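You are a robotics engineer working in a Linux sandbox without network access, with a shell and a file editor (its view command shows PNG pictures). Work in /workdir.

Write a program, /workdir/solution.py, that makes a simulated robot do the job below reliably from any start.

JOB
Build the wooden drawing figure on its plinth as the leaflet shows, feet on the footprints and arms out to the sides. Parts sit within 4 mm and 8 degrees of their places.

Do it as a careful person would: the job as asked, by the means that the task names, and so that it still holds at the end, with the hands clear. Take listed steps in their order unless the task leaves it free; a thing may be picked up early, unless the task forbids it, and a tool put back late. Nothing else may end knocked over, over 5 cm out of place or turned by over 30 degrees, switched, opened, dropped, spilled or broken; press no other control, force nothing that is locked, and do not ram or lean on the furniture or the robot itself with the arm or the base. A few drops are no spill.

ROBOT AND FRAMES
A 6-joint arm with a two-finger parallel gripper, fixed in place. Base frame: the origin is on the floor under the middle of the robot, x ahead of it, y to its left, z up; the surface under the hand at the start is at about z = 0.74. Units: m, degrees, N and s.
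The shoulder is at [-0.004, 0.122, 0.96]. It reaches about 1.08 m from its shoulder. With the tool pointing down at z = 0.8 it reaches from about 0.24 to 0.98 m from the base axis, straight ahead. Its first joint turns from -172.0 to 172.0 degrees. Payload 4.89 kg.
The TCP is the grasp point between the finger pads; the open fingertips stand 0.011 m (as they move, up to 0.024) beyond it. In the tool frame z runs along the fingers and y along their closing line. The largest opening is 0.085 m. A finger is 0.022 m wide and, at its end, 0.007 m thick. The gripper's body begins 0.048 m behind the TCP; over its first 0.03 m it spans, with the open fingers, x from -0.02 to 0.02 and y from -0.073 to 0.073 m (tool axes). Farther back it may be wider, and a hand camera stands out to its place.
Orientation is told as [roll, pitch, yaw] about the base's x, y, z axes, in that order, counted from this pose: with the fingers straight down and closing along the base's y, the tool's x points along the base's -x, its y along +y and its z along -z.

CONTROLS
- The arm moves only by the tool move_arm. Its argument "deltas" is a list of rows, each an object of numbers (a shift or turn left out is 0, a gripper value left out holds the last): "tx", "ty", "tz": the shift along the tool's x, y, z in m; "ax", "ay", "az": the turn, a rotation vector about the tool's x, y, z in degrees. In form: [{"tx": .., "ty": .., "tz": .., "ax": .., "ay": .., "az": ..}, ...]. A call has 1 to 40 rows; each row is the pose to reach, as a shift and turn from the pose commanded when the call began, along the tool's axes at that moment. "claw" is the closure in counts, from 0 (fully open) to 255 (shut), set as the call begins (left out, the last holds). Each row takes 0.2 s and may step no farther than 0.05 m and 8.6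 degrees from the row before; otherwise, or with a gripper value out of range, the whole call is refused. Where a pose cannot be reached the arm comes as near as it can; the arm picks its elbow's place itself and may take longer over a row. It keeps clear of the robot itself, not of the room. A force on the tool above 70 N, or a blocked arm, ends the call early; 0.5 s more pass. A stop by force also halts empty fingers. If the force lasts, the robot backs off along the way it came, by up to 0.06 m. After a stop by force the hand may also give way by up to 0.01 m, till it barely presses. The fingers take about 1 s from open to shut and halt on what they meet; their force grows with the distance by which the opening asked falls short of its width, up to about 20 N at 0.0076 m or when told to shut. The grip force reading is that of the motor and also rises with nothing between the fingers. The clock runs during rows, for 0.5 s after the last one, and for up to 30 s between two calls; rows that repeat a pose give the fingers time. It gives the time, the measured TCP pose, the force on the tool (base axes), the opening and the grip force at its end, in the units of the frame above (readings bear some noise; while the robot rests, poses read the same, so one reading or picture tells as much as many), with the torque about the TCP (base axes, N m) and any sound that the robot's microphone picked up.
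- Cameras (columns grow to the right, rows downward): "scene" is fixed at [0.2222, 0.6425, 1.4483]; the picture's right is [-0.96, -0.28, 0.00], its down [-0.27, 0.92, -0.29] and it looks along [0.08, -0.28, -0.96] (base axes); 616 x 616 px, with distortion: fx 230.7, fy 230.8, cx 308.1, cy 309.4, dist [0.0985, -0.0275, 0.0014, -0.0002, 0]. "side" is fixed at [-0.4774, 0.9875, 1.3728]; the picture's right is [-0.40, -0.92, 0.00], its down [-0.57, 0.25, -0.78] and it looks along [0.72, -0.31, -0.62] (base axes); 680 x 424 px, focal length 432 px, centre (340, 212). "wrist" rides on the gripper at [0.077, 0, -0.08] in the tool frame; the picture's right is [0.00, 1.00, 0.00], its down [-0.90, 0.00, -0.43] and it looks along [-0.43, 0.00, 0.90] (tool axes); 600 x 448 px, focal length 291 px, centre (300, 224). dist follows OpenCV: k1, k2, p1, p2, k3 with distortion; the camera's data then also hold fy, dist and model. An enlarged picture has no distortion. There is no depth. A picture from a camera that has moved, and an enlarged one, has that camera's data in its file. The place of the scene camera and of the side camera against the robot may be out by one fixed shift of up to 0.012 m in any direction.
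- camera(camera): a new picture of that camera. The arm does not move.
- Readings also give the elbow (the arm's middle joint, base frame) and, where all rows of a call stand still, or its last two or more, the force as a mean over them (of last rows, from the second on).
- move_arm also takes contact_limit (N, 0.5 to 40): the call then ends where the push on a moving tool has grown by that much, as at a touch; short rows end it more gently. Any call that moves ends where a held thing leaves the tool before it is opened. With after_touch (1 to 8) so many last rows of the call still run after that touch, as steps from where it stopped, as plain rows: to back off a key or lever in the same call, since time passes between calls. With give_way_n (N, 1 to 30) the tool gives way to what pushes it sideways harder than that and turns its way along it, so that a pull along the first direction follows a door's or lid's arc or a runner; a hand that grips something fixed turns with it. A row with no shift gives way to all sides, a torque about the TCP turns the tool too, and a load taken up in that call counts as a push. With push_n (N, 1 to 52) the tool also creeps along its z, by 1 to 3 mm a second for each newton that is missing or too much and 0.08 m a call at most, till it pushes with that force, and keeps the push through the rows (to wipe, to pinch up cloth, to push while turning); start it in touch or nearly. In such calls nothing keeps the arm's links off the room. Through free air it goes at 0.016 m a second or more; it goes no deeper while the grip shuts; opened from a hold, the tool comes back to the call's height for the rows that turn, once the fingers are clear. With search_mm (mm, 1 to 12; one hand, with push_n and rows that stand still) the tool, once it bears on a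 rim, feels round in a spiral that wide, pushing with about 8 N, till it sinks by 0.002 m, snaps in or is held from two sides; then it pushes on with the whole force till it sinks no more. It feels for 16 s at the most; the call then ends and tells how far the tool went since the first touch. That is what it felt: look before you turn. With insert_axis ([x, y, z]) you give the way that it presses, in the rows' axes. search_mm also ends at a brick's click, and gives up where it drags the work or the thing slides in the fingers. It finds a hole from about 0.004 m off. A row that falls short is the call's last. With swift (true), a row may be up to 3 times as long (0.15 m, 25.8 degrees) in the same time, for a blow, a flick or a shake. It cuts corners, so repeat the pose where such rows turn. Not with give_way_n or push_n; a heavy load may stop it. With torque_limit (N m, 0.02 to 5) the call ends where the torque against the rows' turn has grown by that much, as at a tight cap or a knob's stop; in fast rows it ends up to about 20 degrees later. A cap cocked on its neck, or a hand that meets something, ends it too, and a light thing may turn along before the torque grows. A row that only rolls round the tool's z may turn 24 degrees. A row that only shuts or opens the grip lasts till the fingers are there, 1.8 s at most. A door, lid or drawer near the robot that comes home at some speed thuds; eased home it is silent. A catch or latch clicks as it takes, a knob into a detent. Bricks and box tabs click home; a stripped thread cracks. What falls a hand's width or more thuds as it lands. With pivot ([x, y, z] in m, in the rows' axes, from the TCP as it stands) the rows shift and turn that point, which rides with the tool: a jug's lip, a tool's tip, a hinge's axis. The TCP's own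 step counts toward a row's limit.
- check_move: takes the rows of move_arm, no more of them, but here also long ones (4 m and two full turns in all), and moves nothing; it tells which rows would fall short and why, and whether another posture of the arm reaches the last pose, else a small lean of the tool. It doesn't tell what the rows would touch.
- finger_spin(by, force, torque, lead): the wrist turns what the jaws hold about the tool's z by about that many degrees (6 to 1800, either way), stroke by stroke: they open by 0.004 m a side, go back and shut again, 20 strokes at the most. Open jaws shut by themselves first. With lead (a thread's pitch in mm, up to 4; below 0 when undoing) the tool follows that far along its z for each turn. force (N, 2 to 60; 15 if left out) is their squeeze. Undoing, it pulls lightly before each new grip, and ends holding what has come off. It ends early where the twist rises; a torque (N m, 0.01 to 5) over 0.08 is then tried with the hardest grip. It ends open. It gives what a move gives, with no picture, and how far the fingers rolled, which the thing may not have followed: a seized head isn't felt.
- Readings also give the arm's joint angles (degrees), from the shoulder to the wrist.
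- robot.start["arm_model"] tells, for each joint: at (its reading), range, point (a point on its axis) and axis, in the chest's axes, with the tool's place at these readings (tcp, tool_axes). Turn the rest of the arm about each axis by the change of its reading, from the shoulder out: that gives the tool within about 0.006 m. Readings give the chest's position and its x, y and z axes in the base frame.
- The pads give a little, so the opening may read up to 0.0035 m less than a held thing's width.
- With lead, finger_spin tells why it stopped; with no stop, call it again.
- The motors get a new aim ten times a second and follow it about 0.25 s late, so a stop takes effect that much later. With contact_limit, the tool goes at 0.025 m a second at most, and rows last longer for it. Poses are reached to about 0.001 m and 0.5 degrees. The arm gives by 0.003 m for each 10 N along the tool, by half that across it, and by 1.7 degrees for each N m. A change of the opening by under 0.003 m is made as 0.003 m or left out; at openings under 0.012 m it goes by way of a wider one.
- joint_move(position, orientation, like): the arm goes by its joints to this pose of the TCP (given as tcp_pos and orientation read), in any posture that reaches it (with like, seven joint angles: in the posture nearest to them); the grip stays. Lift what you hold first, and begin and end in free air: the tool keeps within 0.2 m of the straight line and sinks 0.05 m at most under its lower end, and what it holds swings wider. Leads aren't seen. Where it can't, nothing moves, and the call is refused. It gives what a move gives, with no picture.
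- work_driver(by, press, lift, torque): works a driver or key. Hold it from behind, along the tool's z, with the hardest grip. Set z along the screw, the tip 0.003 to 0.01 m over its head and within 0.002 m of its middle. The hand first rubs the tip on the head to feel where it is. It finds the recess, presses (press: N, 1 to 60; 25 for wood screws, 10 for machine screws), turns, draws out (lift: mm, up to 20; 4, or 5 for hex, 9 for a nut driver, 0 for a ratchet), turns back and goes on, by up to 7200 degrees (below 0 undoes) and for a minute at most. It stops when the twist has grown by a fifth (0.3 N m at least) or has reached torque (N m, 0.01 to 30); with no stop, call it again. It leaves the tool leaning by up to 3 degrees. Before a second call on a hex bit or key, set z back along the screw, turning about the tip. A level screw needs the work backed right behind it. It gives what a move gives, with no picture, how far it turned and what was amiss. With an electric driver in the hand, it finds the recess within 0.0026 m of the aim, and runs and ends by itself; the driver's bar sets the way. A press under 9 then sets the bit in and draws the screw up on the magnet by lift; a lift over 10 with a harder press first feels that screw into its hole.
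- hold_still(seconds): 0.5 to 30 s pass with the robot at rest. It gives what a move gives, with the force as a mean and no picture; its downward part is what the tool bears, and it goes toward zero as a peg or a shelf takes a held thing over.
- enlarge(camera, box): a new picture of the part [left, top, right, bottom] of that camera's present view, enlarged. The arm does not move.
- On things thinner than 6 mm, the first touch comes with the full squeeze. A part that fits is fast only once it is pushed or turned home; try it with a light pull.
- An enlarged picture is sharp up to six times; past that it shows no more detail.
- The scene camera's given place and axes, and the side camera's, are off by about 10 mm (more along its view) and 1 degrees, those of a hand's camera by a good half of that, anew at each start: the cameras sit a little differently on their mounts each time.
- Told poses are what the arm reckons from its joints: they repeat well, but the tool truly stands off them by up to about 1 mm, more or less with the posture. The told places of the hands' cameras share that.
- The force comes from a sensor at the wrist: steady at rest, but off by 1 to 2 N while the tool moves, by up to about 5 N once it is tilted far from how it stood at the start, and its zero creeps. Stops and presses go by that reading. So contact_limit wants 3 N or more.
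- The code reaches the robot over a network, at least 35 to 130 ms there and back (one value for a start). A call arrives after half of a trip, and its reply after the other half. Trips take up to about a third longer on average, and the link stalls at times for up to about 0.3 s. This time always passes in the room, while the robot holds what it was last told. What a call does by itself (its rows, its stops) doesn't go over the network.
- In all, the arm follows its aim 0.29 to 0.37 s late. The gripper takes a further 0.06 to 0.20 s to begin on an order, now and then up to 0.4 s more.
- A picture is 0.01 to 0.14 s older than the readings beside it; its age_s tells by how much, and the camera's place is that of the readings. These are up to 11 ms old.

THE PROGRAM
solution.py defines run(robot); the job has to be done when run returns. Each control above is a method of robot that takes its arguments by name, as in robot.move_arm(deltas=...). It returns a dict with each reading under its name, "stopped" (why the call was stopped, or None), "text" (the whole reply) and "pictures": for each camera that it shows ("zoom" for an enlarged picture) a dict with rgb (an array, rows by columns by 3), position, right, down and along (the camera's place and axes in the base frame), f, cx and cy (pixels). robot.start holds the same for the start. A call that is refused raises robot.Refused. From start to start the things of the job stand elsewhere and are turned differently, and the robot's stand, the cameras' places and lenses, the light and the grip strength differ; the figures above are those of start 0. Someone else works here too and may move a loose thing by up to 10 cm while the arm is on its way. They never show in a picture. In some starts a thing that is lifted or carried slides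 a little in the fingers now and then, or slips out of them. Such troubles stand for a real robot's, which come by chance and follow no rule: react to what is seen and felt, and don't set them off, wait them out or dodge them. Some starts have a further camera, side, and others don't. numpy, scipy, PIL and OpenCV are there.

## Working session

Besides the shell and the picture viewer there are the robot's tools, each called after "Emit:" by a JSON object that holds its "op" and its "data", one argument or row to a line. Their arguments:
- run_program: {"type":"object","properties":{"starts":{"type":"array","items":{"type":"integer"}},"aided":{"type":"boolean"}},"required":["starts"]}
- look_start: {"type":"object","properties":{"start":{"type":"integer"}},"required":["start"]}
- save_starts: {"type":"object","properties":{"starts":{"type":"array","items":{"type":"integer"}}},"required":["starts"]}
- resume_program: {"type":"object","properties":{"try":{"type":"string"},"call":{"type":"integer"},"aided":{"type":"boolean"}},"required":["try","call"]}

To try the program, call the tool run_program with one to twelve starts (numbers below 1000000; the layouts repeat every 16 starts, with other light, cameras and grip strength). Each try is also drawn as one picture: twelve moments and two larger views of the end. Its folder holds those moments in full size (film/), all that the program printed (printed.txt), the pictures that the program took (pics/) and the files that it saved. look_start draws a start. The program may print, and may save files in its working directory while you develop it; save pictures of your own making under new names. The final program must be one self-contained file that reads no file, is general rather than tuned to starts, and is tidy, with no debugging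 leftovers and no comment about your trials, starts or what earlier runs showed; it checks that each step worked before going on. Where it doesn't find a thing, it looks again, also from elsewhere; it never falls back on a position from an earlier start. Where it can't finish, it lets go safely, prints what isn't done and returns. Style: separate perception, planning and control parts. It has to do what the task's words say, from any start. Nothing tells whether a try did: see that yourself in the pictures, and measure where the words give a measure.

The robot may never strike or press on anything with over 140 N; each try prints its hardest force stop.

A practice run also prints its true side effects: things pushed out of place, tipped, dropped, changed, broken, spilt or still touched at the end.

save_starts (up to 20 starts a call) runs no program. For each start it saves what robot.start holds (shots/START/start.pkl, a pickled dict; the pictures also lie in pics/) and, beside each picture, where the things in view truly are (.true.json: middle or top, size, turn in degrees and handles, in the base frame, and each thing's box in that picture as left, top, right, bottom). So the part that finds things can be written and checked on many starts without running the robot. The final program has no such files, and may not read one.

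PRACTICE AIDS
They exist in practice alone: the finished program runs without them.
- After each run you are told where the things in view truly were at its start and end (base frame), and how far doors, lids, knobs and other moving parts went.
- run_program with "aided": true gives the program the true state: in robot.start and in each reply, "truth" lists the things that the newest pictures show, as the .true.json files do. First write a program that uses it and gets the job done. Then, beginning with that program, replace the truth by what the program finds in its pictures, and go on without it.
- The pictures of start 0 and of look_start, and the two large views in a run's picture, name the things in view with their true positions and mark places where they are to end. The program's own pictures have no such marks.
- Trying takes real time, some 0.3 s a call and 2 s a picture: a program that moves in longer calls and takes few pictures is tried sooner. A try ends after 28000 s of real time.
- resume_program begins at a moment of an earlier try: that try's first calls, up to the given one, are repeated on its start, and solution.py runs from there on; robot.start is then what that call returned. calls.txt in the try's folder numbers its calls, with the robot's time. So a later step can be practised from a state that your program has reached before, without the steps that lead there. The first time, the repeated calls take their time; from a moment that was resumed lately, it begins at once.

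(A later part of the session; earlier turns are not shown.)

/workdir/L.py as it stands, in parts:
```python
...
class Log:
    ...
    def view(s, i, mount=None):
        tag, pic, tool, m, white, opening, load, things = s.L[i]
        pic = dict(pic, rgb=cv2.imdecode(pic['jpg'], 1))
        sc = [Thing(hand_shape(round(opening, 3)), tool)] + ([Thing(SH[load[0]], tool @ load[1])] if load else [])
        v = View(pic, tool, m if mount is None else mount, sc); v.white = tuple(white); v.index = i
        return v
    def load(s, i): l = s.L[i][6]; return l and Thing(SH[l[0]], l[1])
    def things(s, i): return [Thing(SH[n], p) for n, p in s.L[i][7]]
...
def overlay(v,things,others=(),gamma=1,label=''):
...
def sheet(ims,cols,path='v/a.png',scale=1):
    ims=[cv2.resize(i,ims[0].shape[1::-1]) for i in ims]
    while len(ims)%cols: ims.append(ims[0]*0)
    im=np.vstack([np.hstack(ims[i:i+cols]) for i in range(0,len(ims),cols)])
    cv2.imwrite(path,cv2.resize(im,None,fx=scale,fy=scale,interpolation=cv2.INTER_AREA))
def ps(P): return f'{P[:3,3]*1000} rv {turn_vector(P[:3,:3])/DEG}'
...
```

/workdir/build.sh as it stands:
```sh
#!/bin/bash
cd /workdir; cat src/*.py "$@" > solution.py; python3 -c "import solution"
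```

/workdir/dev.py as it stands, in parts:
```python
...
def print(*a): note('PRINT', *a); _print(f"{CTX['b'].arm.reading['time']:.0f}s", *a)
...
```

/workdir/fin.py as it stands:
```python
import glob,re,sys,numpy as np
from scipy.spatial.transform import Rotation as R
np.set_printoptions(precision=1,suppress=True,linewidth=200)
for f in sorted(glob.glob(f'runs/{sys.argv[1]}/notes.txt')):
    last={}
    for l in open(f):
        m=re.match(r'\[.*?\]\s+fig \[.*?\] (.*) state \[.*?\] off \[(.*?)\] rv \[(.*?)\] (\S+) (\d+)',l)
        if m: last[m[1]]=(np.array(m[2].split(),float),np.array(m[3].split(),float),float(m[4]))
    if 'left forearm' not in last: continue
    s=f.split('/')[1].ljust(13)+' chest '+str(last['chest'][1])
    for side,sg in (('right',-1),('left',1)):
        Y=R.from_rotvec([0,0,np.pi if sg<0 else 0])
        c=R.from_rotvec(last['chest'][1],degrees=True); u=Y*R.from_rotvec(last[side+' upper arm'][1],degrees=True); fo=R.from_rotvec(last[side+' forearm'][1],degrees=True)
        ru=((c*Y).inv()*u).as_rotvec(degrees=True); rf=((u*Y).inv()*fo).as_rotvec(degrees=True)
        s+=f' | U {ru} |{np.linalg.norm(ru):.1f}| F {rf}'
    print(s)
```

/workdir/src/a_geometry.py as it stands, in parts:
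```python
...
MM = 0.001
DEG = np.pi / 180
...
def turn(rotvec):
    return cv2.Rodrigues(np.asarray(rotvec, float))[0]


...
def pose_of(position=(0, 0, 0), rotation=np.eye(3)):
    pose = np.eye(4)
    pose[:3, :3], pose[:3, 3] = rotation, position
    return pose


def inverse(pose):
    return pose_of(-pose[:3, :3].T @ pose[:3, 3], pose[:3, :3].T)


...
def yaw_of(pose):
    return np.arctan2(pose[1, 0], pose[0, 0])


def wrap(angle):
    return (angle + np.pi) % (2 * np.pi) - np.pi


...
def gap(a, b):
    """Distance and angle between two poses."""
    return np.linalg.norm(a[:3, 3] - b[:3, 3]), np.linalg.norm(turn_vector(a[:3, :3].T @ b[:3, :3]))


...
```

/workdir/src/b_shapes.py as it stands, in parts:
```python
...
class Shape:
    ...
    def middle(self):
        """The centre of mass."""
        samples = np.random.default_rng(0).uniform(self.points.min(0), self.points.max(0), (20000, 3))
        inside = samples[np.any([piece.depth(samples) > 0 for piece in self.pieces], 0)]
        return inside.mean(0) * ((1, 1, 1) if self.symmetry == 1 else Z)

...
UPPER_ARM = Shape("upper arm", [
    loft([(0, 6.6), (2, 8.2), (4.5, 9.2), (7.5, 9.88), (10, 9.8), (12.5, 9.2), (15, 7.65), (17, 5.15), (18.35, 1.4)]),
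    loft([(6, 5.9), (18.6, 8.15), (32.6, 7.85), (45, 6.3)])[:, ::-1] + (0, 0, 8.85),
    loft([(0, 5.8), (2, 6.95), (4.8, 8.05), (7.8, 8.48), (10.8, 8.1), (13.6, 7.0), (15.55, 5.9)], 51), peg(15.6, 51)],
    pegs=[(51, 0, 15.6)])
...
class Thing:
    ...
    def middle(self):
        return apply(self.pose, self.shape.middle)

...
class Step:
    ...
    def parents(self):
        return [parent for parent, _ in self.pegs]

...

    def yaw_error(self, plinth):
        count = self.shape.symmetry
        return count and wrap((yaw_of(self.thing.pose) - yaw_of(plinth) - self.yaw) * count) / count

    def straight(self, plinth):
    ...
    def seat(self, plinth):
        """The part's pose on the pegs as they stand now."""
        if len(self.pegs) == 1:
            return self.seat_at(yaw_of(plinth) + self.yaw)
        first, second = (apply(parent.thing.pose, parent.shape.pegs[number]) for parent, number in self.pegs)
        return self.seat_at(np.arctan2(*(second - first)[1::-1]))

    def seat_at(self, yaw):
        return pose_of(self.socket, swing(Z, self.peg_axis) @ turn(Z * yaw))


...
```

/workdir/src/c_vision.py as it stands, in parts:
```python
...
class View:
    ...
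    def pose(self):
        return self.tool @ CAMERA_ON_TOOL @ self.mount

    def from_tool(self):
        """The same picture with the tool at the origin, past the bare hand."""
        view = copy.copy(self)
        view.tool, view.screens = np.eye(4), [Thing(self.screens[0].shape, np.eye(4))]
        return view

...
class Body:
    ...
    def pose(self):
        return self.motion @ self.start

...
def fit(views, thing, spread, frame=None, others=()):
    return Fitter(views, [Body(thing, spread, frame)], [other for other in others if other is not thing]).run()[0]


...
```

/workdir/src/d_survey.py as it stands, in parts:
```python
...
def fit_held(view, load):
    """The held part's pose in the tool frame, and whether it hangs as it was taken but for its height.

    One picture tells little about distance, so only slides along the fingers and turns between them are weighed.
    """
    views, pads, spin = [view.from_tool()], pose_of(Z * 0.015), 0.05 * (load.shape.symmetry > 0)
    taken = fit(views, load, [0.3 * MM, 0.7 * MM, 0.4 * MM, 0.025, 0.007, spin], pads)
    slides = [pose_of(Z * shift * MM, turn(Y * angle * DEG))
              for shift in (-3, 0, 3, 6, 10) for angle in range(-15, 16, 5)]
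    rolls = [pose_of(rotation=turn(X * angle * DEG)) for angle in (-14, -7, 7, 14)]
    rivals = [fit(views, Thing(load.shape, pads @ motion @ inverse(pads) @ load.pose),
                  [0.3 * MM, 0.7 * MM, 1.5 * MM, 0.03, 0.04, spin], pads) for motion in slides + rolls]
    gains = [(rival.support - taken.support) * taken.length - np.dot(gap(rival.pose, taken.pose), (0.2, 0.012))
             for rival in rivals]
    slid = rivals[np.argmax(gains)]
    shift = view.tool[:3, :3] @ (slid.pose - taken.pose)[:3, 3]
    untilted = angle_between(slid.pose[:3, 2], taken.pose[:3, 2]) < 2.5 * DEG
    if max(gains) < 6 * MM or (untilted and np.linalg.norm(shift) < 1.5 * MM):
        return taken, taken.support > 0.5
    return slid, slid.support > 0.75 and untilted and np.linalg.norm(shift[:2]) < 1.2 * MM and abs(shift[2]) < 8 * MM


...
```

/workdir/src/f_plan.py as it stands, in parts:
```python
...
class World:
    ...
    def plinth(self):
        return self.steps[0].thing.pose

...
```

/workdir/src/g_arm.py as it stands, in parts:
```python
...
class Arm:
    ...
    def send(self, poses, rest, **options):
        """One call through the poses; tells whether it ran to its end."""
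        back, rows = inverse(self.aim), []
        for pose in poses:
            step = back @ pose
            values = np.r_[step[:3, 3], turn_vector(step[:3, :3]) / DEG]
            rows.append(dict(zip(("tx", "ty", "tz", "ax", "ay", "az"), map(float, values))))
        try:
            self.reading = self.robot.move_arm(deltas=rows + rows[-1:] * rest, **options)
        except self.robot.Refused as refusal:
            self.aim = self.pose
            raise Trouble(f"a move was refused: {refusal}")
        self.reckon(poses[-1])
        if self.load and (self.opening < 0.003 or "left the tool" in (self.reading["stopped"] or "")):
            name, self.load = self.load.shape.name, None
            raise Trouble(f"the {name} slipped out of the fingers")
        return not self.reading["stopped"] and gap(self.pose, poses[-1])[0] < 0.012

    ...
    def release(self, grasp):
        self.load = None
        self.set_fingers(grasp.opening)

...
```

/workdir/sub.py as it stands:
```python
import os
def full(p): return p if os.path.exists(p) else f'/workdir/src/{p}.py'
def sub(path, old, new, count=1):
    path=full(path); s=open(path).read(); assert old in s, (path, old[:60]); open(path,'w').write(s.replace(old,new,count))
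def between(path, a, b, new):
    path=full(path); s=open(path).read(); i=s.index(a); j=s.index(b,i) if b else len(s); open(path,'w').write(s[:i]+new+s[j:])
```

```bash
cd /workdir && cat > q.py <<'E'
from L import *
g=Log('039_start182')
ims=[]
for i in (213,244):
    v=g.view(i); l=g.load(i)
    ims.append(overlay(v.from_tool(),[l],label=i))
for i,j in ((269,272),(272,274),(273,274),(274,274),(293,294),(321,322),(361,362)):
    v=g.view(i); T=g.things(j); h=[t for t in T if t.shape is UPPER_ARM and t.middle[2]<.8]
    ims.append(overlay(v,h,label=i,gamma=.8))
sheet(ims,3,scale=.75)
E
python3 q.py; grep -n "" runs/039_start159/notes.txt | awk -F'[][|]' '$2>590 && $2<660' | grep -v "search\|found \[\]\|release\|fig .* head\|REVIEW" | cut -c1-175 | sed 's/  */ /g'
```

```text
120:[601|160] fig [158, 159] chest state [ 0.42 0.15 -0.03] off [-0.2 0.64 1.11] rv [ 0.2 -5.34 -0.04] 0.88 316
122:[601|160] fig [158, 159] right upper arm state [0. 0. 0.] off [ 3.51 -0.53 -2.4 ] rv [ 1.6 12. -0.59] 0.0 0
123:[605|161] held 160 [-0.01 0.15 -0.13] rv [-0.23 -0.18 0.25] 0.85 145
124:[609|161] INSERT err [-0.06 -0.23 0.32] dF tool [-0.08 -0.69 -0.12]
126:[618|163] fig [161, 162] chest state [ 0.17 -0.84 -0.6 ] off [0.64 0.81 0.54] rv [-0.09 -4.24 1.51] 0.64 187
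128:[618|163] fig [161, 162] right upper arm state [0. 0. 0.] off [ 2. 0.12 -2.22] rv [ 1.81 10.92 0.98] 0.0 0
129:[618|163] fig [161, 162] left upper arm state [0. 0. 0.] off [-2.22 1.77 3.1 ] rv [-0.09 -4.24 1.54] 0.32 424
130:[618|163] PRINT Trouble: the left upper arm may not sit on its peg.
132:[634|167] fig [164, 165, 166] chest state [-0.19 0.41 -1. ] off [0.23 0.62 0.15] rv [-0.08 0.05 -0.29] 0.76 631
134:[634|167] fig [164, 165, 166] right upper arm state [ 0.25 -0.21 0.02] off [-0.49 -1.09 0.18] rv [-1.82 5.16 -0.8 ] 0.78 584
135:[634|167] fig [164, 165, 166] left upper arm state [ 0.44 0.24 -0.17] off [ 0.02 0.93 -0.04] rv [1.43 5.37 0.39] 0.71 586
```

View /workdir/v/a.png

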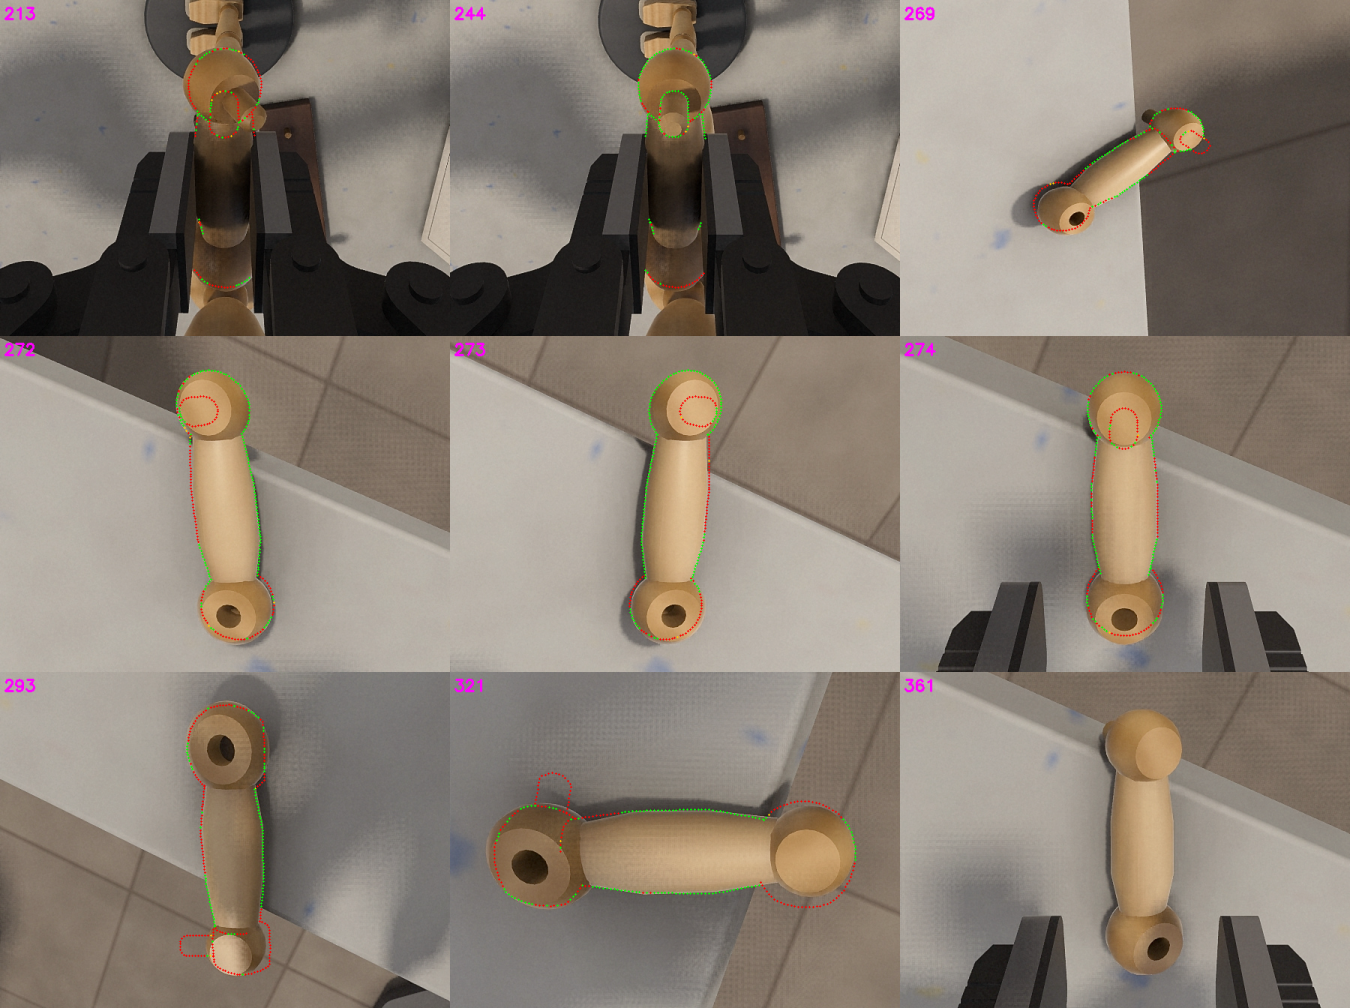

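```bash
cd /workdir && cat > e12.py <<'E'
from L import *
part=int(sys.argv[1]); out=[]
for f in sorted(glob.glob('runs/0[23]*/log.pkl'))[part::2]:
    r=f.split('/')[1]
    if r[:3] in('024','020','025','029','030','032','033','036'): continue
    g=Log(r)
    for i,l in enumerate(g.L):
        if l[0].startswith('check_grasp') and l[6] and l[6][0] in('upper arm','forearm'):
            view=g.view(i); load=g.load(i)
            views, pads, spin = [view.from_tool()], pose_of(Z * 0.015), 0.05 * (load.shape.symmetry > 0)
            taken = fit(views, load, [0.3 * MM, 0.7 * MM, 0.4 * MM, 0.025, 0.007, spin], pads)
            M={}
            for s in (-3,0,3,6,10):
                for a in range(-15,16,5): M['z',s,a]=pose_of(Z*s*MM,turn(Y*a*DEG))
            for a in (-35,-28,-21,-14,-7,7,14,21,28,35): M['r',a,0]=pose_of(rotation=turn(X*a*DEG))
            for s in (-6,-4,-2,2,4,6): M['x',s,0]=pose_of(X*s*MM)
            res={}
            for k,m in M.items():
                b=fit(views, Thing(load.shape, pads @ m @ inverse(pads) @ load.pose),[0.3 * MM, 0.7 * MM, 1.5 * MM, 0.03, 0.04, spin], pads)
                res[k]=((b.support - taken.support) * taken.length - np.dot(gap(b.pose, taken.pose), (0.2, 0.012)),b.support,inverse(pads)@b.pose@inverse(load.pose)@pads)
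            out.append((r,i,l[0],l[6][0],taken.support,taken.presence,taken.length,res))
pickle.dump(out,open(f'v/held{part}.pkl','wb'))
E
cat two.sh; time (OMP_NUM_THREADS=1 python3 e12.py 0 & OMP_NUM_THREADS=1 python3 e12.py 1; wait)
```

```text
#!/bin/bash
export OMP_NUM_THREADS=1; s=$1; shift
python3 $s 0 "$@" > o1.txt 2>&1 & python3 $s 1 "$@" > o2.txt 2>&1; wait; cat o1.txt o2.txt
real	1m43.194s
user	3m11.527s
sys	0m0.837s
```

```bash
cd /workdir && cat > e13.py <<'E'
from L import *
D=sum((pickle.load(open(f'v/held{p}.pkl','rb')) for p in (0,1)),[])
for name in ('upper arm','forearm'):
    S=[]
    for r,i,tag,n,sup,pres,length,res in sorted(D,key=lambda d:d[:2]):
        if n!=name: continue
        old=max((v for k,v in res.items() if k[0]=='z' or k[0]=='r' and abs(k[1])<15),key=lambda v:v[0])
        k,new=max(res.items(),key=lambda kv:kv[1][0])
        if old[0]<.006 and 'fit_on' in tag: S.append(sup)
        if (new[0]>.006 and new[0]>old[0]+.003) or (old[0]<.006 and sup<(.76 if name=='upper arm' else .62)): print(name,r,i,tag.split('/')[1],'sup %.2f pres %.2f len %d old %.1f new %.1f'%(sup,pres,length*1000,old[0]*1000,new[0]*1000),k,round(new[1],2),ps(new[2]))
    print(name,len(S),np.percentile(S,(0,2,5,10,50)))
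E
python3 e13.py | sed 's/  */ /g'
```

```text
upper arm 021_start118 212 fit_on sup 0.75 pres 0.94 len 146 old 4.5 new 4.5 ('z', 6, 0) 0.78 [-0.07 -0.14 1.09] rv [0.09 0.94 0.54]
upper arm 022_start113 205 fit_on sup 0.72 pres 0.95 len 141 old 5.7 new 5.7 ('z', -3, -5) 0.76 [-0.2 -0.22 -0.28] rv [ 0.91 -1.41 -0.72]
upper arm 022_start115 186 fit_on sup 0.35 pres 0.60 len 142 old 36.9 new 45.3 ('x', -4, 0) 0.68 [-3.97 0.14 0.4 ] rv [-3.98 -1.78 -0.05]
upper arm 023_start114 149 set_down sup 0.83 pres 0.96 len 139 old 3.8 new 11.4 ('x', -2, 0) 0.91 [-1.61 -0.05 2.1 ] rv [ 0.02 -0.95 -0.09]
upper arm 023_start114 163 set_down sup 0.66 pres 0.91 len 209 old 3.0 new 7.7 ('x', -2, 0) 0.7 [-1.78 0.16 1.77] rv [ 0.58 -0.54 0.68]
upper arm 023_start120 163 fit_on sup 0.67 pres 0.79 len 144 old 5.4 new 5.4 ('z', 0, 5) 0.71 [-0.02 0.08 -0.58] rv [0.6 0.92 0.21]
upper arm 023_start121 172 fit_on sup 0.75 pres 0.91 len 139 old 0.7 new 0.7 ('z', -3, 0) 0.76 [ 0.3 0.55 -0.11] rv [-0.22 -0.22 -0.31]
upper arm 023_start121 181 fit_on sup 0.75 pres 0.94 len 137 old 1.3 new 1.3 ('z', 0, 5) 0.76 [ 0.05 0.14 -0.29] rv [ 0.93 -0.49 -0.43]
upper arm 026_start125 254 set_down sup 0.59 pres 0.96 len 132 old 17.8 new 33.4 ('x', -2, 0) 0.84 [-1.91 -0.14 2.58] rv [-1.23 -0.4 -0.64]
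upper arm 034_start136 209 fit_on sup 0.69 pres 0.74 len 140 old 0.9 new 0.9 ('z', -3, -5) 0.69 [-0.16 0.09 0.05] rv [0.25 0.11 0.1 ]
upper arm 037_start147 176 set_down sup 0.35 pres 0.47 len 134 old 21.7 new 74.5 ('x', -4, 0) 0.92 [-3.9 0.03 0.18] rv [-0.2 -1.95 -0.2 ]
upper arm 038_start152 157 fit_on sup 0.73 pres 0.82 len 142 old 1.6 new 1.6 ('z', 3, 0) 0.74 [-0.15 0.9 -0.02] rv [ 0.03 -0.33 0.61]
upper arm 038_start153 148 fit_on sup 0.74 pres 0.97 len 147 old 2.7 new 2.7 ('z', 3, 0) 0.76 [-0.22 -0.05 0.56] rv [ 0.63 -0.72 -0.16]
upper arm 039_start182 213 fit_on sup 0.66 pres 0.83 len 135 old 6.4 new 27.8 ('r', 28, 0) 0.91 [-0.02 0.46 -0.07] rv [25.76 -1.01 -0.26]
upper arm 039_start182 362 set_down sup 0.47 pres 0.70 len 122 old 2.3 new 2.3 ('z', 0, -5) 0.49 [-0.11 0.49 0.33] rv [-0.21 -1.72 -0.72]
upper arm 70 [0.67 0.7 0.74 0.75 0.86]
forearm 021_start118 278 set_down sup 0.65 pres 0.96 len 72 old 12.1 new 18.1 ('x', -6, 0) 0.93 [-5.76 -0.32 5.8 ] rv [0.35 3.42 0.36]
forearm 021_start124 243 set_down sup 0.49 pres 0.57 len 28 old 5.9 new 10.6 ('x', -6, 0) 0.92 [-5.89 0.14 2.26] rv [ 0.33 3.83 -0.31]
forearm 022_start140 216 set_down sup 0.44 pres 0.72 len 28 old 4.9 new 4.9 ('z', 10, -5) 0.73 [-0.44 -0.15 10.38] rv [-0.42 -7.62 -1.01]
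forearm 022_start140 223 fit_on sup 0.63 pres 0.73 len 26 old 3.2 new 6.5 ('x', -2, 0) 0.91 [-2. 0.3 0.48] rv [-0.72 0.93 0.07]
forearm 026_start127 214 fit_on sup 0.40 pres 0.62 len 78 old 27.4 new 32.2 ('x', -4, 0) 0.82 [-4.03 0.21 -0.73] rv [0.21 0.17 0.03]
forearm 026_start127 215 set_down sup 0.72 pres 1.00 len 70 old 7.5 new 15.5 ('x', -4, 0) 0.96 [-3.88 0.26 3.64] rv [ 0.01 2.15 -0.36]
forearm 034_start166 223 fit_on sup 0.57 pres 0.66 len 62 old 12.6 new 18.6 ('x', -6, 0) 0.9 [-5.87 0.46 1.64] rv [ 0.07 4.99 -0.22]
forearm 034_start166 224 set_down sup 0.71 pres 0.87 len 79 old 0.9 new 16.2 ('x', -6, 0) 0.93 [-5.92 -0.12 2.22] rv [-0.32 5.81 0.34]
forearm 035_start141 213 fit_on sup 0.57 pres 0.76 len 39 old 5.6 new 5.6 ('z', -3, 0) 0.73 [-0.03 -0.4 -2.27] rv [ 0.32 1.42 -0.58]
forearm 038_start155 191 fit_on sup 0.65 pres 0.75 len 58 old 6.6 new 11.3 ('x', -2, 0) 0.85 [-2.02 -0.33 -0.5 ] rv [-0.1 2.55 0.22]
forearm 104 [0.57 0.65 0.71 0.76 0.85]
```

```bash
cd /workdir && sed -e "s/l\[6\]\[0\] in('upper arm','forearm')/l[6][0] not in('upper arm','forearm')/" -e "s/(-35,-28,-21,-14,-7,7,14,21,28,35)/(-28,-14,-7,7,14,28)/" -e "s#v/held{part}#v/heldo{part}#" e12.py > e14.py && (OMP_NUM_THREADS=1 python3 e14.py 0 & OMP_NUM_THREADS=1 python3 e14.py 1; wait) && sed -e "s#v/held{p}#v/heldo{p}#" -e "s/('upper arm','forearm')/('foot','shin','thigh','pelvis','chest','head')/" e13.py > e15.py && python3 e15.py | sed 's/  */ /g'
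```

```text
foot 031_start156 83 fit_on sup 0.33 pres 0.43 len 137 old 68.0 new 84.0 ('x', 4, 0) 0.95 [ 3.56 0.03 -0.07] rv [-0.5 0.91 -0.02]
foot 031_start156 84 set_down sup 0.81 pres 0.96 len 143 old 11.7 new 17.1 ('x', 2, 0) 0.94 [ 1.67 -0.26 -2.72] rv [0.44 2.45 0.5 ]
foot 118 [0.84 0.86 0.87 0.88 0.94]
shin 104 [0.64 0.69 0.72 0.73 0.79]
thigh 021_start118 146 set_down sup 0.78 pres 0.98 len 135 old 5.6 new 9.5 ('x', -2, 0) 0.86 [-1.89 0. 1.02] rv [ 0.5 0.68 -0. ]
thigh 027_start130 112 fit_on sup 0.36 pres 0.51 len 166 old 30.0 new 37.8 ('x', -4, 0) 0.6 [-3.98 -0.32 -1.72] rv [-0.73 2.87 0. ]
thigh 92 [0.63 0.66 0.68 0.7 0.76]
pelvis 43 [0.68 0.71 0.72 0.73 0.79]
chest 38 [0.7 0.71 0.72 0.74 0.8 ]
head 022_start140 169 fit_on sup 0.60 pres 0.69 len 84 old 3.9 new 3.9 ('z', -3, 0) 0.65 [ 0.11 0.81 -1.42] rv [-1.78 0.79 0. ]
head 034_start170 138 set_down sup 0.53 pres 0.64 len 82 old 3.7 new 14.1 ('x', -6, 0) 0.73 [-5.92 -0.19 4.18] rv [-2.25 -2.68 0. ]
head 52 [0.6 0.66 0.67 0.67 0.72]
```

```bash
cd /workdir && cp -r src old/v29 && python3 - <<'E'
from sub import *
sub('d_survey','''    One picture tells little about distance, so only slides along the fingers and turns between them are weighed.
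''','''    One picture tells little about distance, so a few kinds of slide are weighed, and not all poses.
''')
sub('d_survey','''    rolls = [pose_of(rotation=turn(X * angle * DEG)) for angle in (-14, -7, 7, 14)]
''','''    slides += [pose_of(X * shift * MM) for shift in (-6, -4, -2, 2, 4, 6)]
    rolls = [pose_of(rotation=turn(X * angle * DEG)) for angle in range(-35, 36, 7) if angle]
''')
sub('g_arm','''            name, self.load = self.load.shape.name, None
            raise''','''            name = self.load.shape.name
            self.release(self.grasp)
            raise''')
sub('b_shapes','''    def yaw_error(self, plinth):
        count = self.shape.symmetry
        return count and wrap((yaw_of(self.thing.pose) - yaw_of(plinth) - self.yaw) * count) / count
''','''    def bearing(self, plinth):
        """The way that the part should point. An upper arm shares out any turn of the chest against the plinth."""
        return yaw_of(plinth) + self.yaw + (self.parents[0].yaw_error(plinth) / 2 if self.shape is UPPER_ARM else 0)

    def yaw_error(self, plinth):
        count = self.shape.symmetry
        return count and wrap((yaw_of(self.thing.pose) - self.bearing(plinth)) * count) / count
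''')
sub('b_shapes','return self.seat_at(yaw_of(plinth) + self.yaw)','return self.seat_at(self.bearing(plinth))')
E
./build.sh dev.py; cat src/*.py | awk 'length>120'; grep -n "\.seat(" src/*.py
```

```text
src/f_plan.py:142:                         alike(thing.shape, step.seat(plinth)), blindness)
src/h_scout.py:169:                step.thing = Thing(step.shape, step.seat(world.plinth))
src/i_builder.py:141:        spin = (inverse(step.seat(world.plinth)) @ move.goal)[:3, :3]
src/i_builder.py:144:            return step.seat(world.plinth) @ pose_of(Z * (height - step.overshoot), spin) @ inverse(arm.load.pose)
src/i_builder.py:159:        step.thing = Thing(step.shape, step.seat(world.plinth))
```

Emit:
{"op": "run_program", "data": {
  "starts": [160,161,162,163,186]
}}

```text
start 160: the program ran to its end; ended at 1304 s after 699 calls; force stops 0; side effects: none; picture: runs/040_start160/film.png
truly, at the start (base frame, m): wooden foot middle [0.062, 0.823, 0.757], turned 27.0 degrees; wooden foot middle [0.13, 0.91, 0.757], turned -178.0 degrees; wooden shin middle [0.084, 0.873, 0.775], turned -123.0 degrees; wooden shin middle [0.199, 0.608, 0.787], turned -76.0 degrees; wooden thigh middle [0.4, 0.642, 0.779], turned -162.0 degrees; wooden thigh middle [0.24, 0.49, 0.779], turned 38.0 degrees; wooden pelvis middle [0.248, 0.759, 0.767], turned 171.0 degrees; wooden chest middle [-0.161, 0.838, 0.779], turned -64.0 degrees; wooden head middle [0.264, 0.634, 0.772], turned -129.0 degrees; wooden upper arm middle [0.497, 0.592, 0.753], turned -64.0 degrees; wooden upper arm middle [0.148, 0.547, 0.753], turned 3.0 degrees; wooden forearm middle [0.295, 0.531, 0.787], turned -40.0 degrees; wooden forearm middle [0.374, 0.542, 0.787], turned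 -40.0 degrees; peg board middle [0.294, 0.57, 0.751], turned -40.0 degrees; figure plinth middle [0.131, 0.71, 0.755], turned -45.0 degrees
truly, at the end (base frame, m): wooden foot middle [0.119, 0.72, 0.777], turned -46.0 degrees; wooden foot middle [0.14, 0.698, 0.777], turned -45.0 degrees; wooden shin middle [0.126, 0.727, 0.818], turned -139.0 degrees; wooden shin middle [0.147, 0.705, 0.818], turned 120.0 degrees; wooden thigh middle [0.147, 0.705, 0.882], turned -42.0 degrees; wooden thigh middle [0.126, 0.727, 0.882], turned -7.0 degrees; wooden pelvis middle [0.136, 0.716, 0.938], turned 134.0 degrees; wooden chest middle [0.135, 0.718, 0.994], turned 135.0 degrees; wooden head middle [0.133, 0.72, 1.042], turned -175.0 degrees; wooden upper arm middle [0.497, 0.592, 0.753], turned -64.0 degrees; wooden upper arm middle [0.092, 0.762, 0.999], turned 134.0 degrees; wooden forearm middle [0.295, 0.531, 0.787], turned -40.0 degrees; wooden forearm middle [0.374, 0.542, 0.787], turned -40.0 degrees
770s The right upper arm has slid in the fingers.
848s Trouble: the left upper arm is missing or can't be taken.
1072s Trouble: the left upper arm is missing or can't be taken.
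1299s Trouble: the left upper arm is missing or can't be taken.
1304s Not done: left upper arm, right forearm, left forearm

start 161: the program ran to its end; ended at 735 s after 409 calls; force stops 0; side effects: none; picture: runs/040_start161/film.png
truly, at the start (base frame, m): wooden foot middle [0.713, 0.417, 0.757], turned 109.0 degrees; wooden foot middle [0.737, 0.546, 0.757], turned 167.0 degrees; wooden shin middle [0.432, 0.407, 0.775], turned -39.0 degrees; wooden shin middle [0.475, 0.149, 0.775], turned -59.0 degrees; wooden thigh middle [0.713, 0.325, 0.779], turned -107.0 degrees; wooden thigh middle [0.489, 0.423, 0.779], turned 122.0 degrees; wooden pelvis middle [0.569, 0.583, 0.767], turned -26.0 degrees; wooden chest middle [0.379, 0.486, 0.779], turned 125.0 degrees; wooden head middle [0.731, 0.263, 0.76], turned -99.0 degrees; wooden upper arm middle [0.409, 0.66, 0.753], turned -171.0 degrees; wooden upper arm middle [0.498, 0.211, 0.753], turned -38.0 degrees; wooden forearm middle [0.588, 0.249, 0.787], turned -90.0 degrees; wooden forearm middle [0.647, 0.195, 0.787], turned -90.0 degrees; figure plinth middle [0.595, 0.46, 0.755], turned -90.0 degrees
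truly, at the end (base frame, m): wooden foot middle [0.593, 0.475, 0.777], turned -90.0 degrees; wooden foot middle [0.593, 0.445, 0.777], turned -90.0 degrees; wooden shin middle [0.603, 0.445, 0.818], turned -101.0 degrees; wooden shin middle [0.602, 0.474, 0.818], turned 165.0 degrees; wooden thigh middle [0.603, 0.445, 0.882], turned -152.0 degrees; wooden thigh middle [0.602, 0.474, 0.882], turned 2.0 degrees; wooden pelvis middle [0.603, 0.46, 0.938], turned 91.0 degrees; wooden chest middle [0.603, 0.46, 0.993], turned 90.0 degrees; wooden head middle [0.603, 0.46, 1.042], turned 170.0 degrees; wooden upper arm middle [0.603, 0.521, 1.002], turned 89.0 degrees; wooden upper arm middle [0.603, 0.398, 1.002], turned -89.0 degrees; wooden forearm middle [0.603, 0.367, 1.036], turned -89.0 degrees; wooden forearm middle [0.603, 0.552, 1.036], turned -91.0 degrees; peg board middle [0.618, 0.275, 0.751], turned -90.0 degrees
735s The figure is built.

start 162: the program ran to its end; ended at 1033 s after 524 calls; force stops 0; side effects: none; picture: runs/040_start162/film.png
truly, at the start (base frame, m): wooden foot middle [0.041, 0.722, 0.757], turned 25.0 degrees; wooden foot middle [0.096, 0.747, 0.757], turned 64.0 degrees; wooden shin middle [0.372, 0.806, 0.775], turned 144.0 degrees; wooden shin middle [0.447, 0.433, 0.775], turned -38.0 degrees; wooden thigh middle [0.53, 0.609, 0.779], turned -170.0 degrees; wooden thigh middle [0.395, 0.732, 0.779], turned 119.0 degrees; wooden pelvis middle [0.094, 0.646, 0.767], turned -162.0 degrees; wooden chest middle [0.252, 0.865, 0.779], turned 96.0 degrees; wooden head middle [0.387, 0.503, 0.76], turned 23.0 degrees; wooden upper arm middle [0.472, 0.704, 0.753], turned 29.0 degrees; wooden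 upper arm middle [0.233, 0.54, 0.753], turned 172.0 degrees; wooden forearm middle [0.435, 0.547, 0.787], turned -45.0 degrees; wooden forearm middle [0.515, 0.552, 0.787], turned -45.0 degrees; peg board middle [0.438, 0.586, 0.751], turned -45.0 degrees; figure plinth middle [0.272, 0.71, 0.755], turned -45.0 degrees
truly, at the end (base frame, m): wooden foot middle [0.281, 0.698, 0.777], turned -45.0 degrees; wooden foot middle [0.26, 0.72, 0.777], turned -46.0 degrees; wooden shin middle [0.268, 0.727, 0.818], turned 146.0 degrees; wooden shin middle [0.288, 0.706, 0.818], turned 113.0 degrees; wooden thigh middle [0.288, 0.706, 0.882], turned 70.0 degrees; wooden thigh middle [0.268, 0.727, 0.882], turned 163.0 degrees; wooden pelvis middle [0.278, 0.716, 0.938], turned 135.0 degrees; wooden chest middle [0.278, 0.716, 0.993], turned 135.0 degrees; wooden head middle [0.278, 0.716, 1.042], turned 123.0 degrees; wooden upper arm middle [0.322, 0.672, 1.002], turned -45.0 degrees; wooden upper arm middle [0.235, 0.76, 1.002], turned 134.0 degrees; wooden forearm middle [0.343, 0.651, 1.036], turned -45.0 degrees; wooden forearm middle [0.214, 0.782, 1.036], turned 135.0 degrees
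198s The left foot has slid in the fingers.
764s The right forearm has slid in the fingers.
814s Trouble: the forearm slipped out of the fingers.
1033s The figure is built.

start 163: the program ran to its end; ended at 1162 s after 589 calls; force stops 0; side effects: none; picture: runs/040_start163/film.png
truly, at the start (base frame, m): wooden foot middle [0.121, 0.868, 0.757], turned 88.0 degrees; wooden foot middle [-0.073, 0.751, 0.757], turned 177.0 degrees; wooden shin middle [0.18, 0.785, 0.775], turned 0.0 degrees; wooden shin middle [0.193, 0.832, 0.775], turned 141.0 degrees; wooden thigh middle [0.228, 0.402, 0.779], turned -126.0 degrees; wooden thigh middle [0.205, 0.438, 0.779], turned -64.0 degrees; wooden pelvis middle [0.017, 0.613, 0.767], turned -36.0 degrees; wooden chest middle [-0.08, 0.924, 0.779], turned 148.0 degrees; wooden head middle [0.391, 0.443, 0.76], turned 88.0 degrees; wooden upper arm middle [0.21, 0.502, 0.753], turned -136.0 degrees; wooden upper arm middle [0.123, 0.532, 0.753], turned -56.0 degrees; wooden forearm middle [0.294, 0.568, 0.787], turned -53.0 degrees; wooden forearm middle [0.373, 0.561, 0.787], turned -53.0 degrees; peg board middle [0.302, 0.607, 0.751], turned -53.0 degrees; figure plinth middle [0.13, 0.71, 0.755], turned -45.0 degrees
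truly, at the end (base frame, m): wooden foot middle [0.14, 0.699, 0.777], turned -46.0 degrees; wooden foot middle [0.118, 0.72, 0.777], turned -45.0 degrees; wooden shin middle [0.147, 0.706, 0.818], turned -75.0 degrees; wooden shin middle [0.125, 0.727, 0.818], turned 173.0 degrees; wooden thigh middle [0.125, 0.727, 0.882], turned -141.0 degrees; wooden thigh middle [0.147, 0.706, 0.882], turned 41.0 degrees; wooden pelvis middle [0.136, 0.717, 0.938], turned -43.0 degrees; wooden chest middle [0.136, 0.717, 0.993], turned 134.0 degrees; wooden head middle [0.136, 0.716, 1.042], turned -108.0 degrees; wooden upper arm middle [0.18, 0.673, 1.002], turned -43.0 degrees; wooden upper arm middle [0.093, 0.76, 1.002], turned 136.0 degrees; wooden forearm middle [0.071, 0.782, 1.036], turned -45.0 degrees; wooden forearm middle [0.202, 0.652, 1.036], turned 135.0 degrees
134s Trouble: the foot is not where it was.
645s The right upper arm has slid in the fingers.
825s The right forearm has slid in the fingers.
874s Trouble: the forearm slipped out of the fingers.
1162s The figure is built.

start 186: the program ran to its end; ended at 781 s after 426 calls; force stops 0; side effects: none; picture: runs/040_start186/film.png
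truly, at the start (base frame, m): wooden foot middle [0.28, 0.806, 0.757], turned -57.0 degrees; wooden foot middle [0.014, 0.888, 0.757], turned 4.0 degrees; wooden shin middle [0.424, 0.64, 0.775], turned -95.0 degrees; wooden shin middle [0.356, 0.472, 0.775], turned 21.0 degrees; wooden thigh middle [0.084, 0.809, 0.779], turned 137.0 degrees; wooden thigh middle [0.424, 0.455, 0.779], turned 40.0 degrees; wooden pelvis middle [0.14, 0.972, 0.767], turned 88.0 degrees; wooden chest middle [0.215, 0.875, 0.779], turned 58.0 degrees; wooden head middle [0.357, 0.723, 0.76], turned -56.0 degrees; wooden upper arm middle [0.131, 0.553, 0.753], turned -145.0 degrees; wooden upper arm middle [0.1, 0.476, 0.753], turned -39.0 degrees; wooden forearm middle [0.356, 0.55, 0.787], turned -45.0 degrees; wooden forearm middle [0.435, 0.555, 0.787], turned -45.0 degrees; peg board middle [0.358, 0.589, 0.751], turned -45.0 degrees; figure plinth middle [0.201, 0.71, 0.755], turned -45.0 degrees
truly, at the end (base frame, m): wooden foot middle [0.189, 0.72, 0.777], turned -46.0 degrees; wooden foot middle [0.211, 0.698, 0.777], turned -44.0 degrees; wooden shin middle [0.197, 0.726, 0.818], turned 26.0 degrees; wooden shin middle [0.218, 0.705, 0.818], turned 125.0 degrees; wooden thigh middle [0.218, 0.706, 0.882], turned -42.0 degrees; wooden thigh middle [0.197, 0.727, 0.882], turned -110.0 degrees; wooden pelvis middle [0.208, 0.716, 0.938], turned -46.0 degrees; wooden chest middle [0.208, 0.716, 0.993], turned -46.0 degrees; wooden head middle [0.208, 0.716, 1.042], turned -10.0 degrees; wooden upper arm middle [0.251, 0.672, 1.002], turned -46.0 degrees; wooden upper arm middle [0.165, 0.76, 1.002], turned 134.0 degrees; wooden forearm middle [0.144, 0.782, 1.036],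 turned -45.0 degrees; wooden forearm middle [0.272, 0.65, 1.037], turned 135.0 degrees
781s The figure is built.
```

```bash
cd /workdir; python3 fin.py '040*'; grep -n "ident\|found\|=====\|PRINT\|gone\|search\|calib\|STOP" runs/040_start160/notes.txt | cut -c1-175 | sed 's/  */ /g'
```

```text
040_start161  chest [ 0.2 -0.2 -0.3] | U [-0.9  6.  -0.5] |6.0| F [-0.9 -0.6 -0.2] | U [-1.2  6.6  1.6] |6.9| F [1.3 0.1 2.2]
040_start162  chest [ 0.1  0.1 -0.1] | U [ 0.5  6.5 -0.7] |6.6| F [ 0.5 -0.  -2.3] | U [0.3 6.5 1.3] |6.6| F [0.1 0.1 2. ]
040_start163  chest [ 0.1 -0.7 -1.6] | U [-1.6  5.7  1.2] |6.0| F [-1.5 -0.4 -2.7] | U [0.5 7.1 4. ] |8.1| F [ 0.3 -0.1  0.5]
040_start186  chest [ 0.3  0.1 -0.3] | U [-0.3  6.2 -1. ] |6.2| F [-0.1 -0.6 -0.8] | U [-0.   5.9  0.1] |5.9| F [0.1 0.1 2.1]
1:[32|18] calib [ 5.72 7.08 -14.28] rv [ 0.33 -0.33 -0.23] plinth [129.33 710.99 739.86] rv [ -0. 0. -44.89] 0.84
2:[49|23] calib [ 5.37 7.13 -14.33] rv [ 0.35 -0.3 -0.05] plinth [129.48 710.76 739.81] rv [ -0. 0. -45.07] 0.82
3:[97|60] ident [34, 42, 51] [0.25 0.76] pelvis:0.63 head~:0.24 foot:0.20
4:[97|60] ident [23, 35, 43] [-0.16 0.84] chest:0.51 pelvis:0.20
5:[97|60] ident [36, 44, 52] [0.26 0.63] head:0.56 foot~:0.20 pelvis:0.08
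6:[97|60] ident [24, 37, 45] [0.06 0.82] foot:0.64 head~:0.21 shin~:0.17
7:[97|60] ident [32, 39, 53] [0.13 0.91] foot:0.82 head~:0.19 shin~:0.05
8:[97|60] ident [25, 38, 57] [0.4 0.64] thigh:0.67 shin:0.21 forearm:0.20
9:[97|60] ident [33, 46, 58] [0.24 0.49] thigh:0.72 shin:0.24 foot~:0.19
10:[97|60] ident [26, 47, 54] [0.15 0.55] upper arm:0.64 forearm~:0.28 shin~:0.23
11:[97|60] ident [27, 40, 50] [0.08 0.87] shin:0.58 forearm:0.26 foot~:0.15
12:[97|60] ident [28, 48, 55] [0.2 0.61] shin:0.69 forearm:0.33 foot~:0.17
13:[97|60] ident [29, 41, 56] [0.37 0.54] forearm:0.53 shin:0.20
14:[97|60] ident [30, 49, 59] [0.29 0.53] forearm:0.59 shin:0.22 foot~:0.10
15:[97|60] found ['pelvis', 'chest', 'head', 'foot', 'foot', 'thigh', 'thigh', 'upper arm', 'shin', 'shin', 'forearm', 'forearm']
16:[122|61] found []
18:[136|63] search [0.13 0.71 0.74]
19:[161|70] found []
20:[161|70] search [0.13 0.71 0.74]
21:[189|77] found []
22:[189|77] search [-0.15 0.43 0.74]
43:[214|81] found []
44:[214|81] search [0.23 0.32 0.74]
45:[250|89] ident [87, 88] [0.73 0.48] upper arm~:0.13
46:[250|89] found []
47:[250|89] search [-0.26 0.81 0.74]
48:[274|96] found []
49:[274|96] search [-0.04 1.07 0.74]
50:[288|99] found []
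51:[288|99] search [0.49 0.54 0.74]
52:[314|106] found []
53:[314|106] ===== right foot [0.06 0.82 0.75] cost 0.43 lean 0 -> 0 w 0.042100000000000005 to [0.12 0.73 0.76]
62:[364|114] ===== left foot [0.13 0.91 0.75] cost 1.51 lean 0 -> 0 w 0.042100000000000005 to [0.15 0.71 0.76]
71:[404|123] ===== right shin [0.08 0.87 0.77] cost 0.00 lean 0 -> 0 w 0.0183 to [0.12 0.73 0.78]
80:[447|132] ===== left shin [0.2 0.61 0.78] cost 0.01 lean 0 -> 0 w 0.0183 to [0.15 0.71 0.78]
90:[497|141] ===== right thigh [0.24 0.49 0.78] cost 0.00 lean 0 -> 0 w 0.024 to [0.12 0.73 0.84]
99:[541|150] ===== left thigh [0.4 0.64 0.78] cost 0.03 lean 0 -> 0 w 0.024 to [0.15 0.71 0.84]
109:[593|159] ===== pelvis [0.25 0.76 0.76] cost 0.15 lean 0 -> 0 w 0.032600000000000004 to [0.14 0.72 0.91]
119:[635|168] ===== chest [-0.16 0.84 0.77] cost 0.01 lean 0 -> 0 w 0.0332 to [0.14 0.72 0.95]
128:[682|177] ===== head [0.26 0.63 0.77] cost 0.05 lean 0 -> 0 w 0.0293 to [0.14 0.72 1.02]
138:[731|186] ===== right upper arm [0.15 0.55 0.75] cost 0.89 lean 0 -> 0 w 0.016100000000000003 to [0.11 0.74 0.99]
145:[770|193] PRINT The right upper arm has slid in the fingers.
147:[793|194] STOP stopped in row 11: the force on the tool changed by as much [] 0.0151 [-34.7 665.7 767.9] [-0.6 -0.6 1.2]
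149:[798|194] ===== right upper arm [-0.04 0.67 0.75] cost 0.41 lean 0 -> 0 w 0.016100000000000003 to [0.11 0.74 0.99]
161:[848|203] PRINT Trouble: the left upper arm is missing or can't be taken.
170:[884|211] search [0.13 0.71 0.74]
171:[909|218] found []
172:[909|218] search [0.07 0.71 1.07]
173:[948|229] ident [226, 227, 228] [-0.05 1.14] upper arm~:0.06
174:[948|229] found []
175:[948|229] search [-0.26 0.81 0.74]
176:[982|239] ident [236, 237, 238] [-0.08 1.13] upper arm~:0.06
177:[982|239] found []
178:[982|239] search [-0.15 0.43 0.74]
199:[1000|243] found []
200:[1000|243] search [-0.04 1.07 0.74]
201:[1014|246] found []
202:[1014|246] search [0.23 0.32 0.74]
203:[1050|254] ident [252, 253] [0.74 0.5 ] upper arm~:0.07
204:[1050|254] found []
205:[1050|254] search [0.49 0.54 0.74]
206:[1072|261] found []
207:[1072|261] PRINT Trouble: the left upper arm is missing or can't be taken.
216:[1109|269] search [0.13 0.71 0.74]
217:[1143|280] ident [277, 278, 279] [-0.33 1.03] upper arm~:0.08
218:[1143|280] found []
219:[1143|280] search [0.63 0.53 1.15]
220:[1168|287] found []
221:[1168|287] search [0.49 0.54 0.74]
222:[1208|295] found []
223:[1208|295] search [0.23 0.32 0.74]
224:[1238|304] ident [301, 302, 303] [0.73 0.48] upper arm~:0.11
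225:[1238|304] found []
226:[1238|304] search [-0.15 0.43 0.74]
247:[1257|308] found []
248:[1257|308] search [-0.04 1.07 0.74]
249:[1278|313] ident [311, 312] [-0.12 1.4 ] upper arm~:0.15
250:[1278|313] found []
251:[1278|313] search [-0.26 0.81 0.74]
252:[1299|320] found []
253:[1299|320] PRINT Trouble: the left upper arm is missing or can't be taken.
254:[1304|320] PRINT Not done: left upper arm, right forearm, left forearm
```

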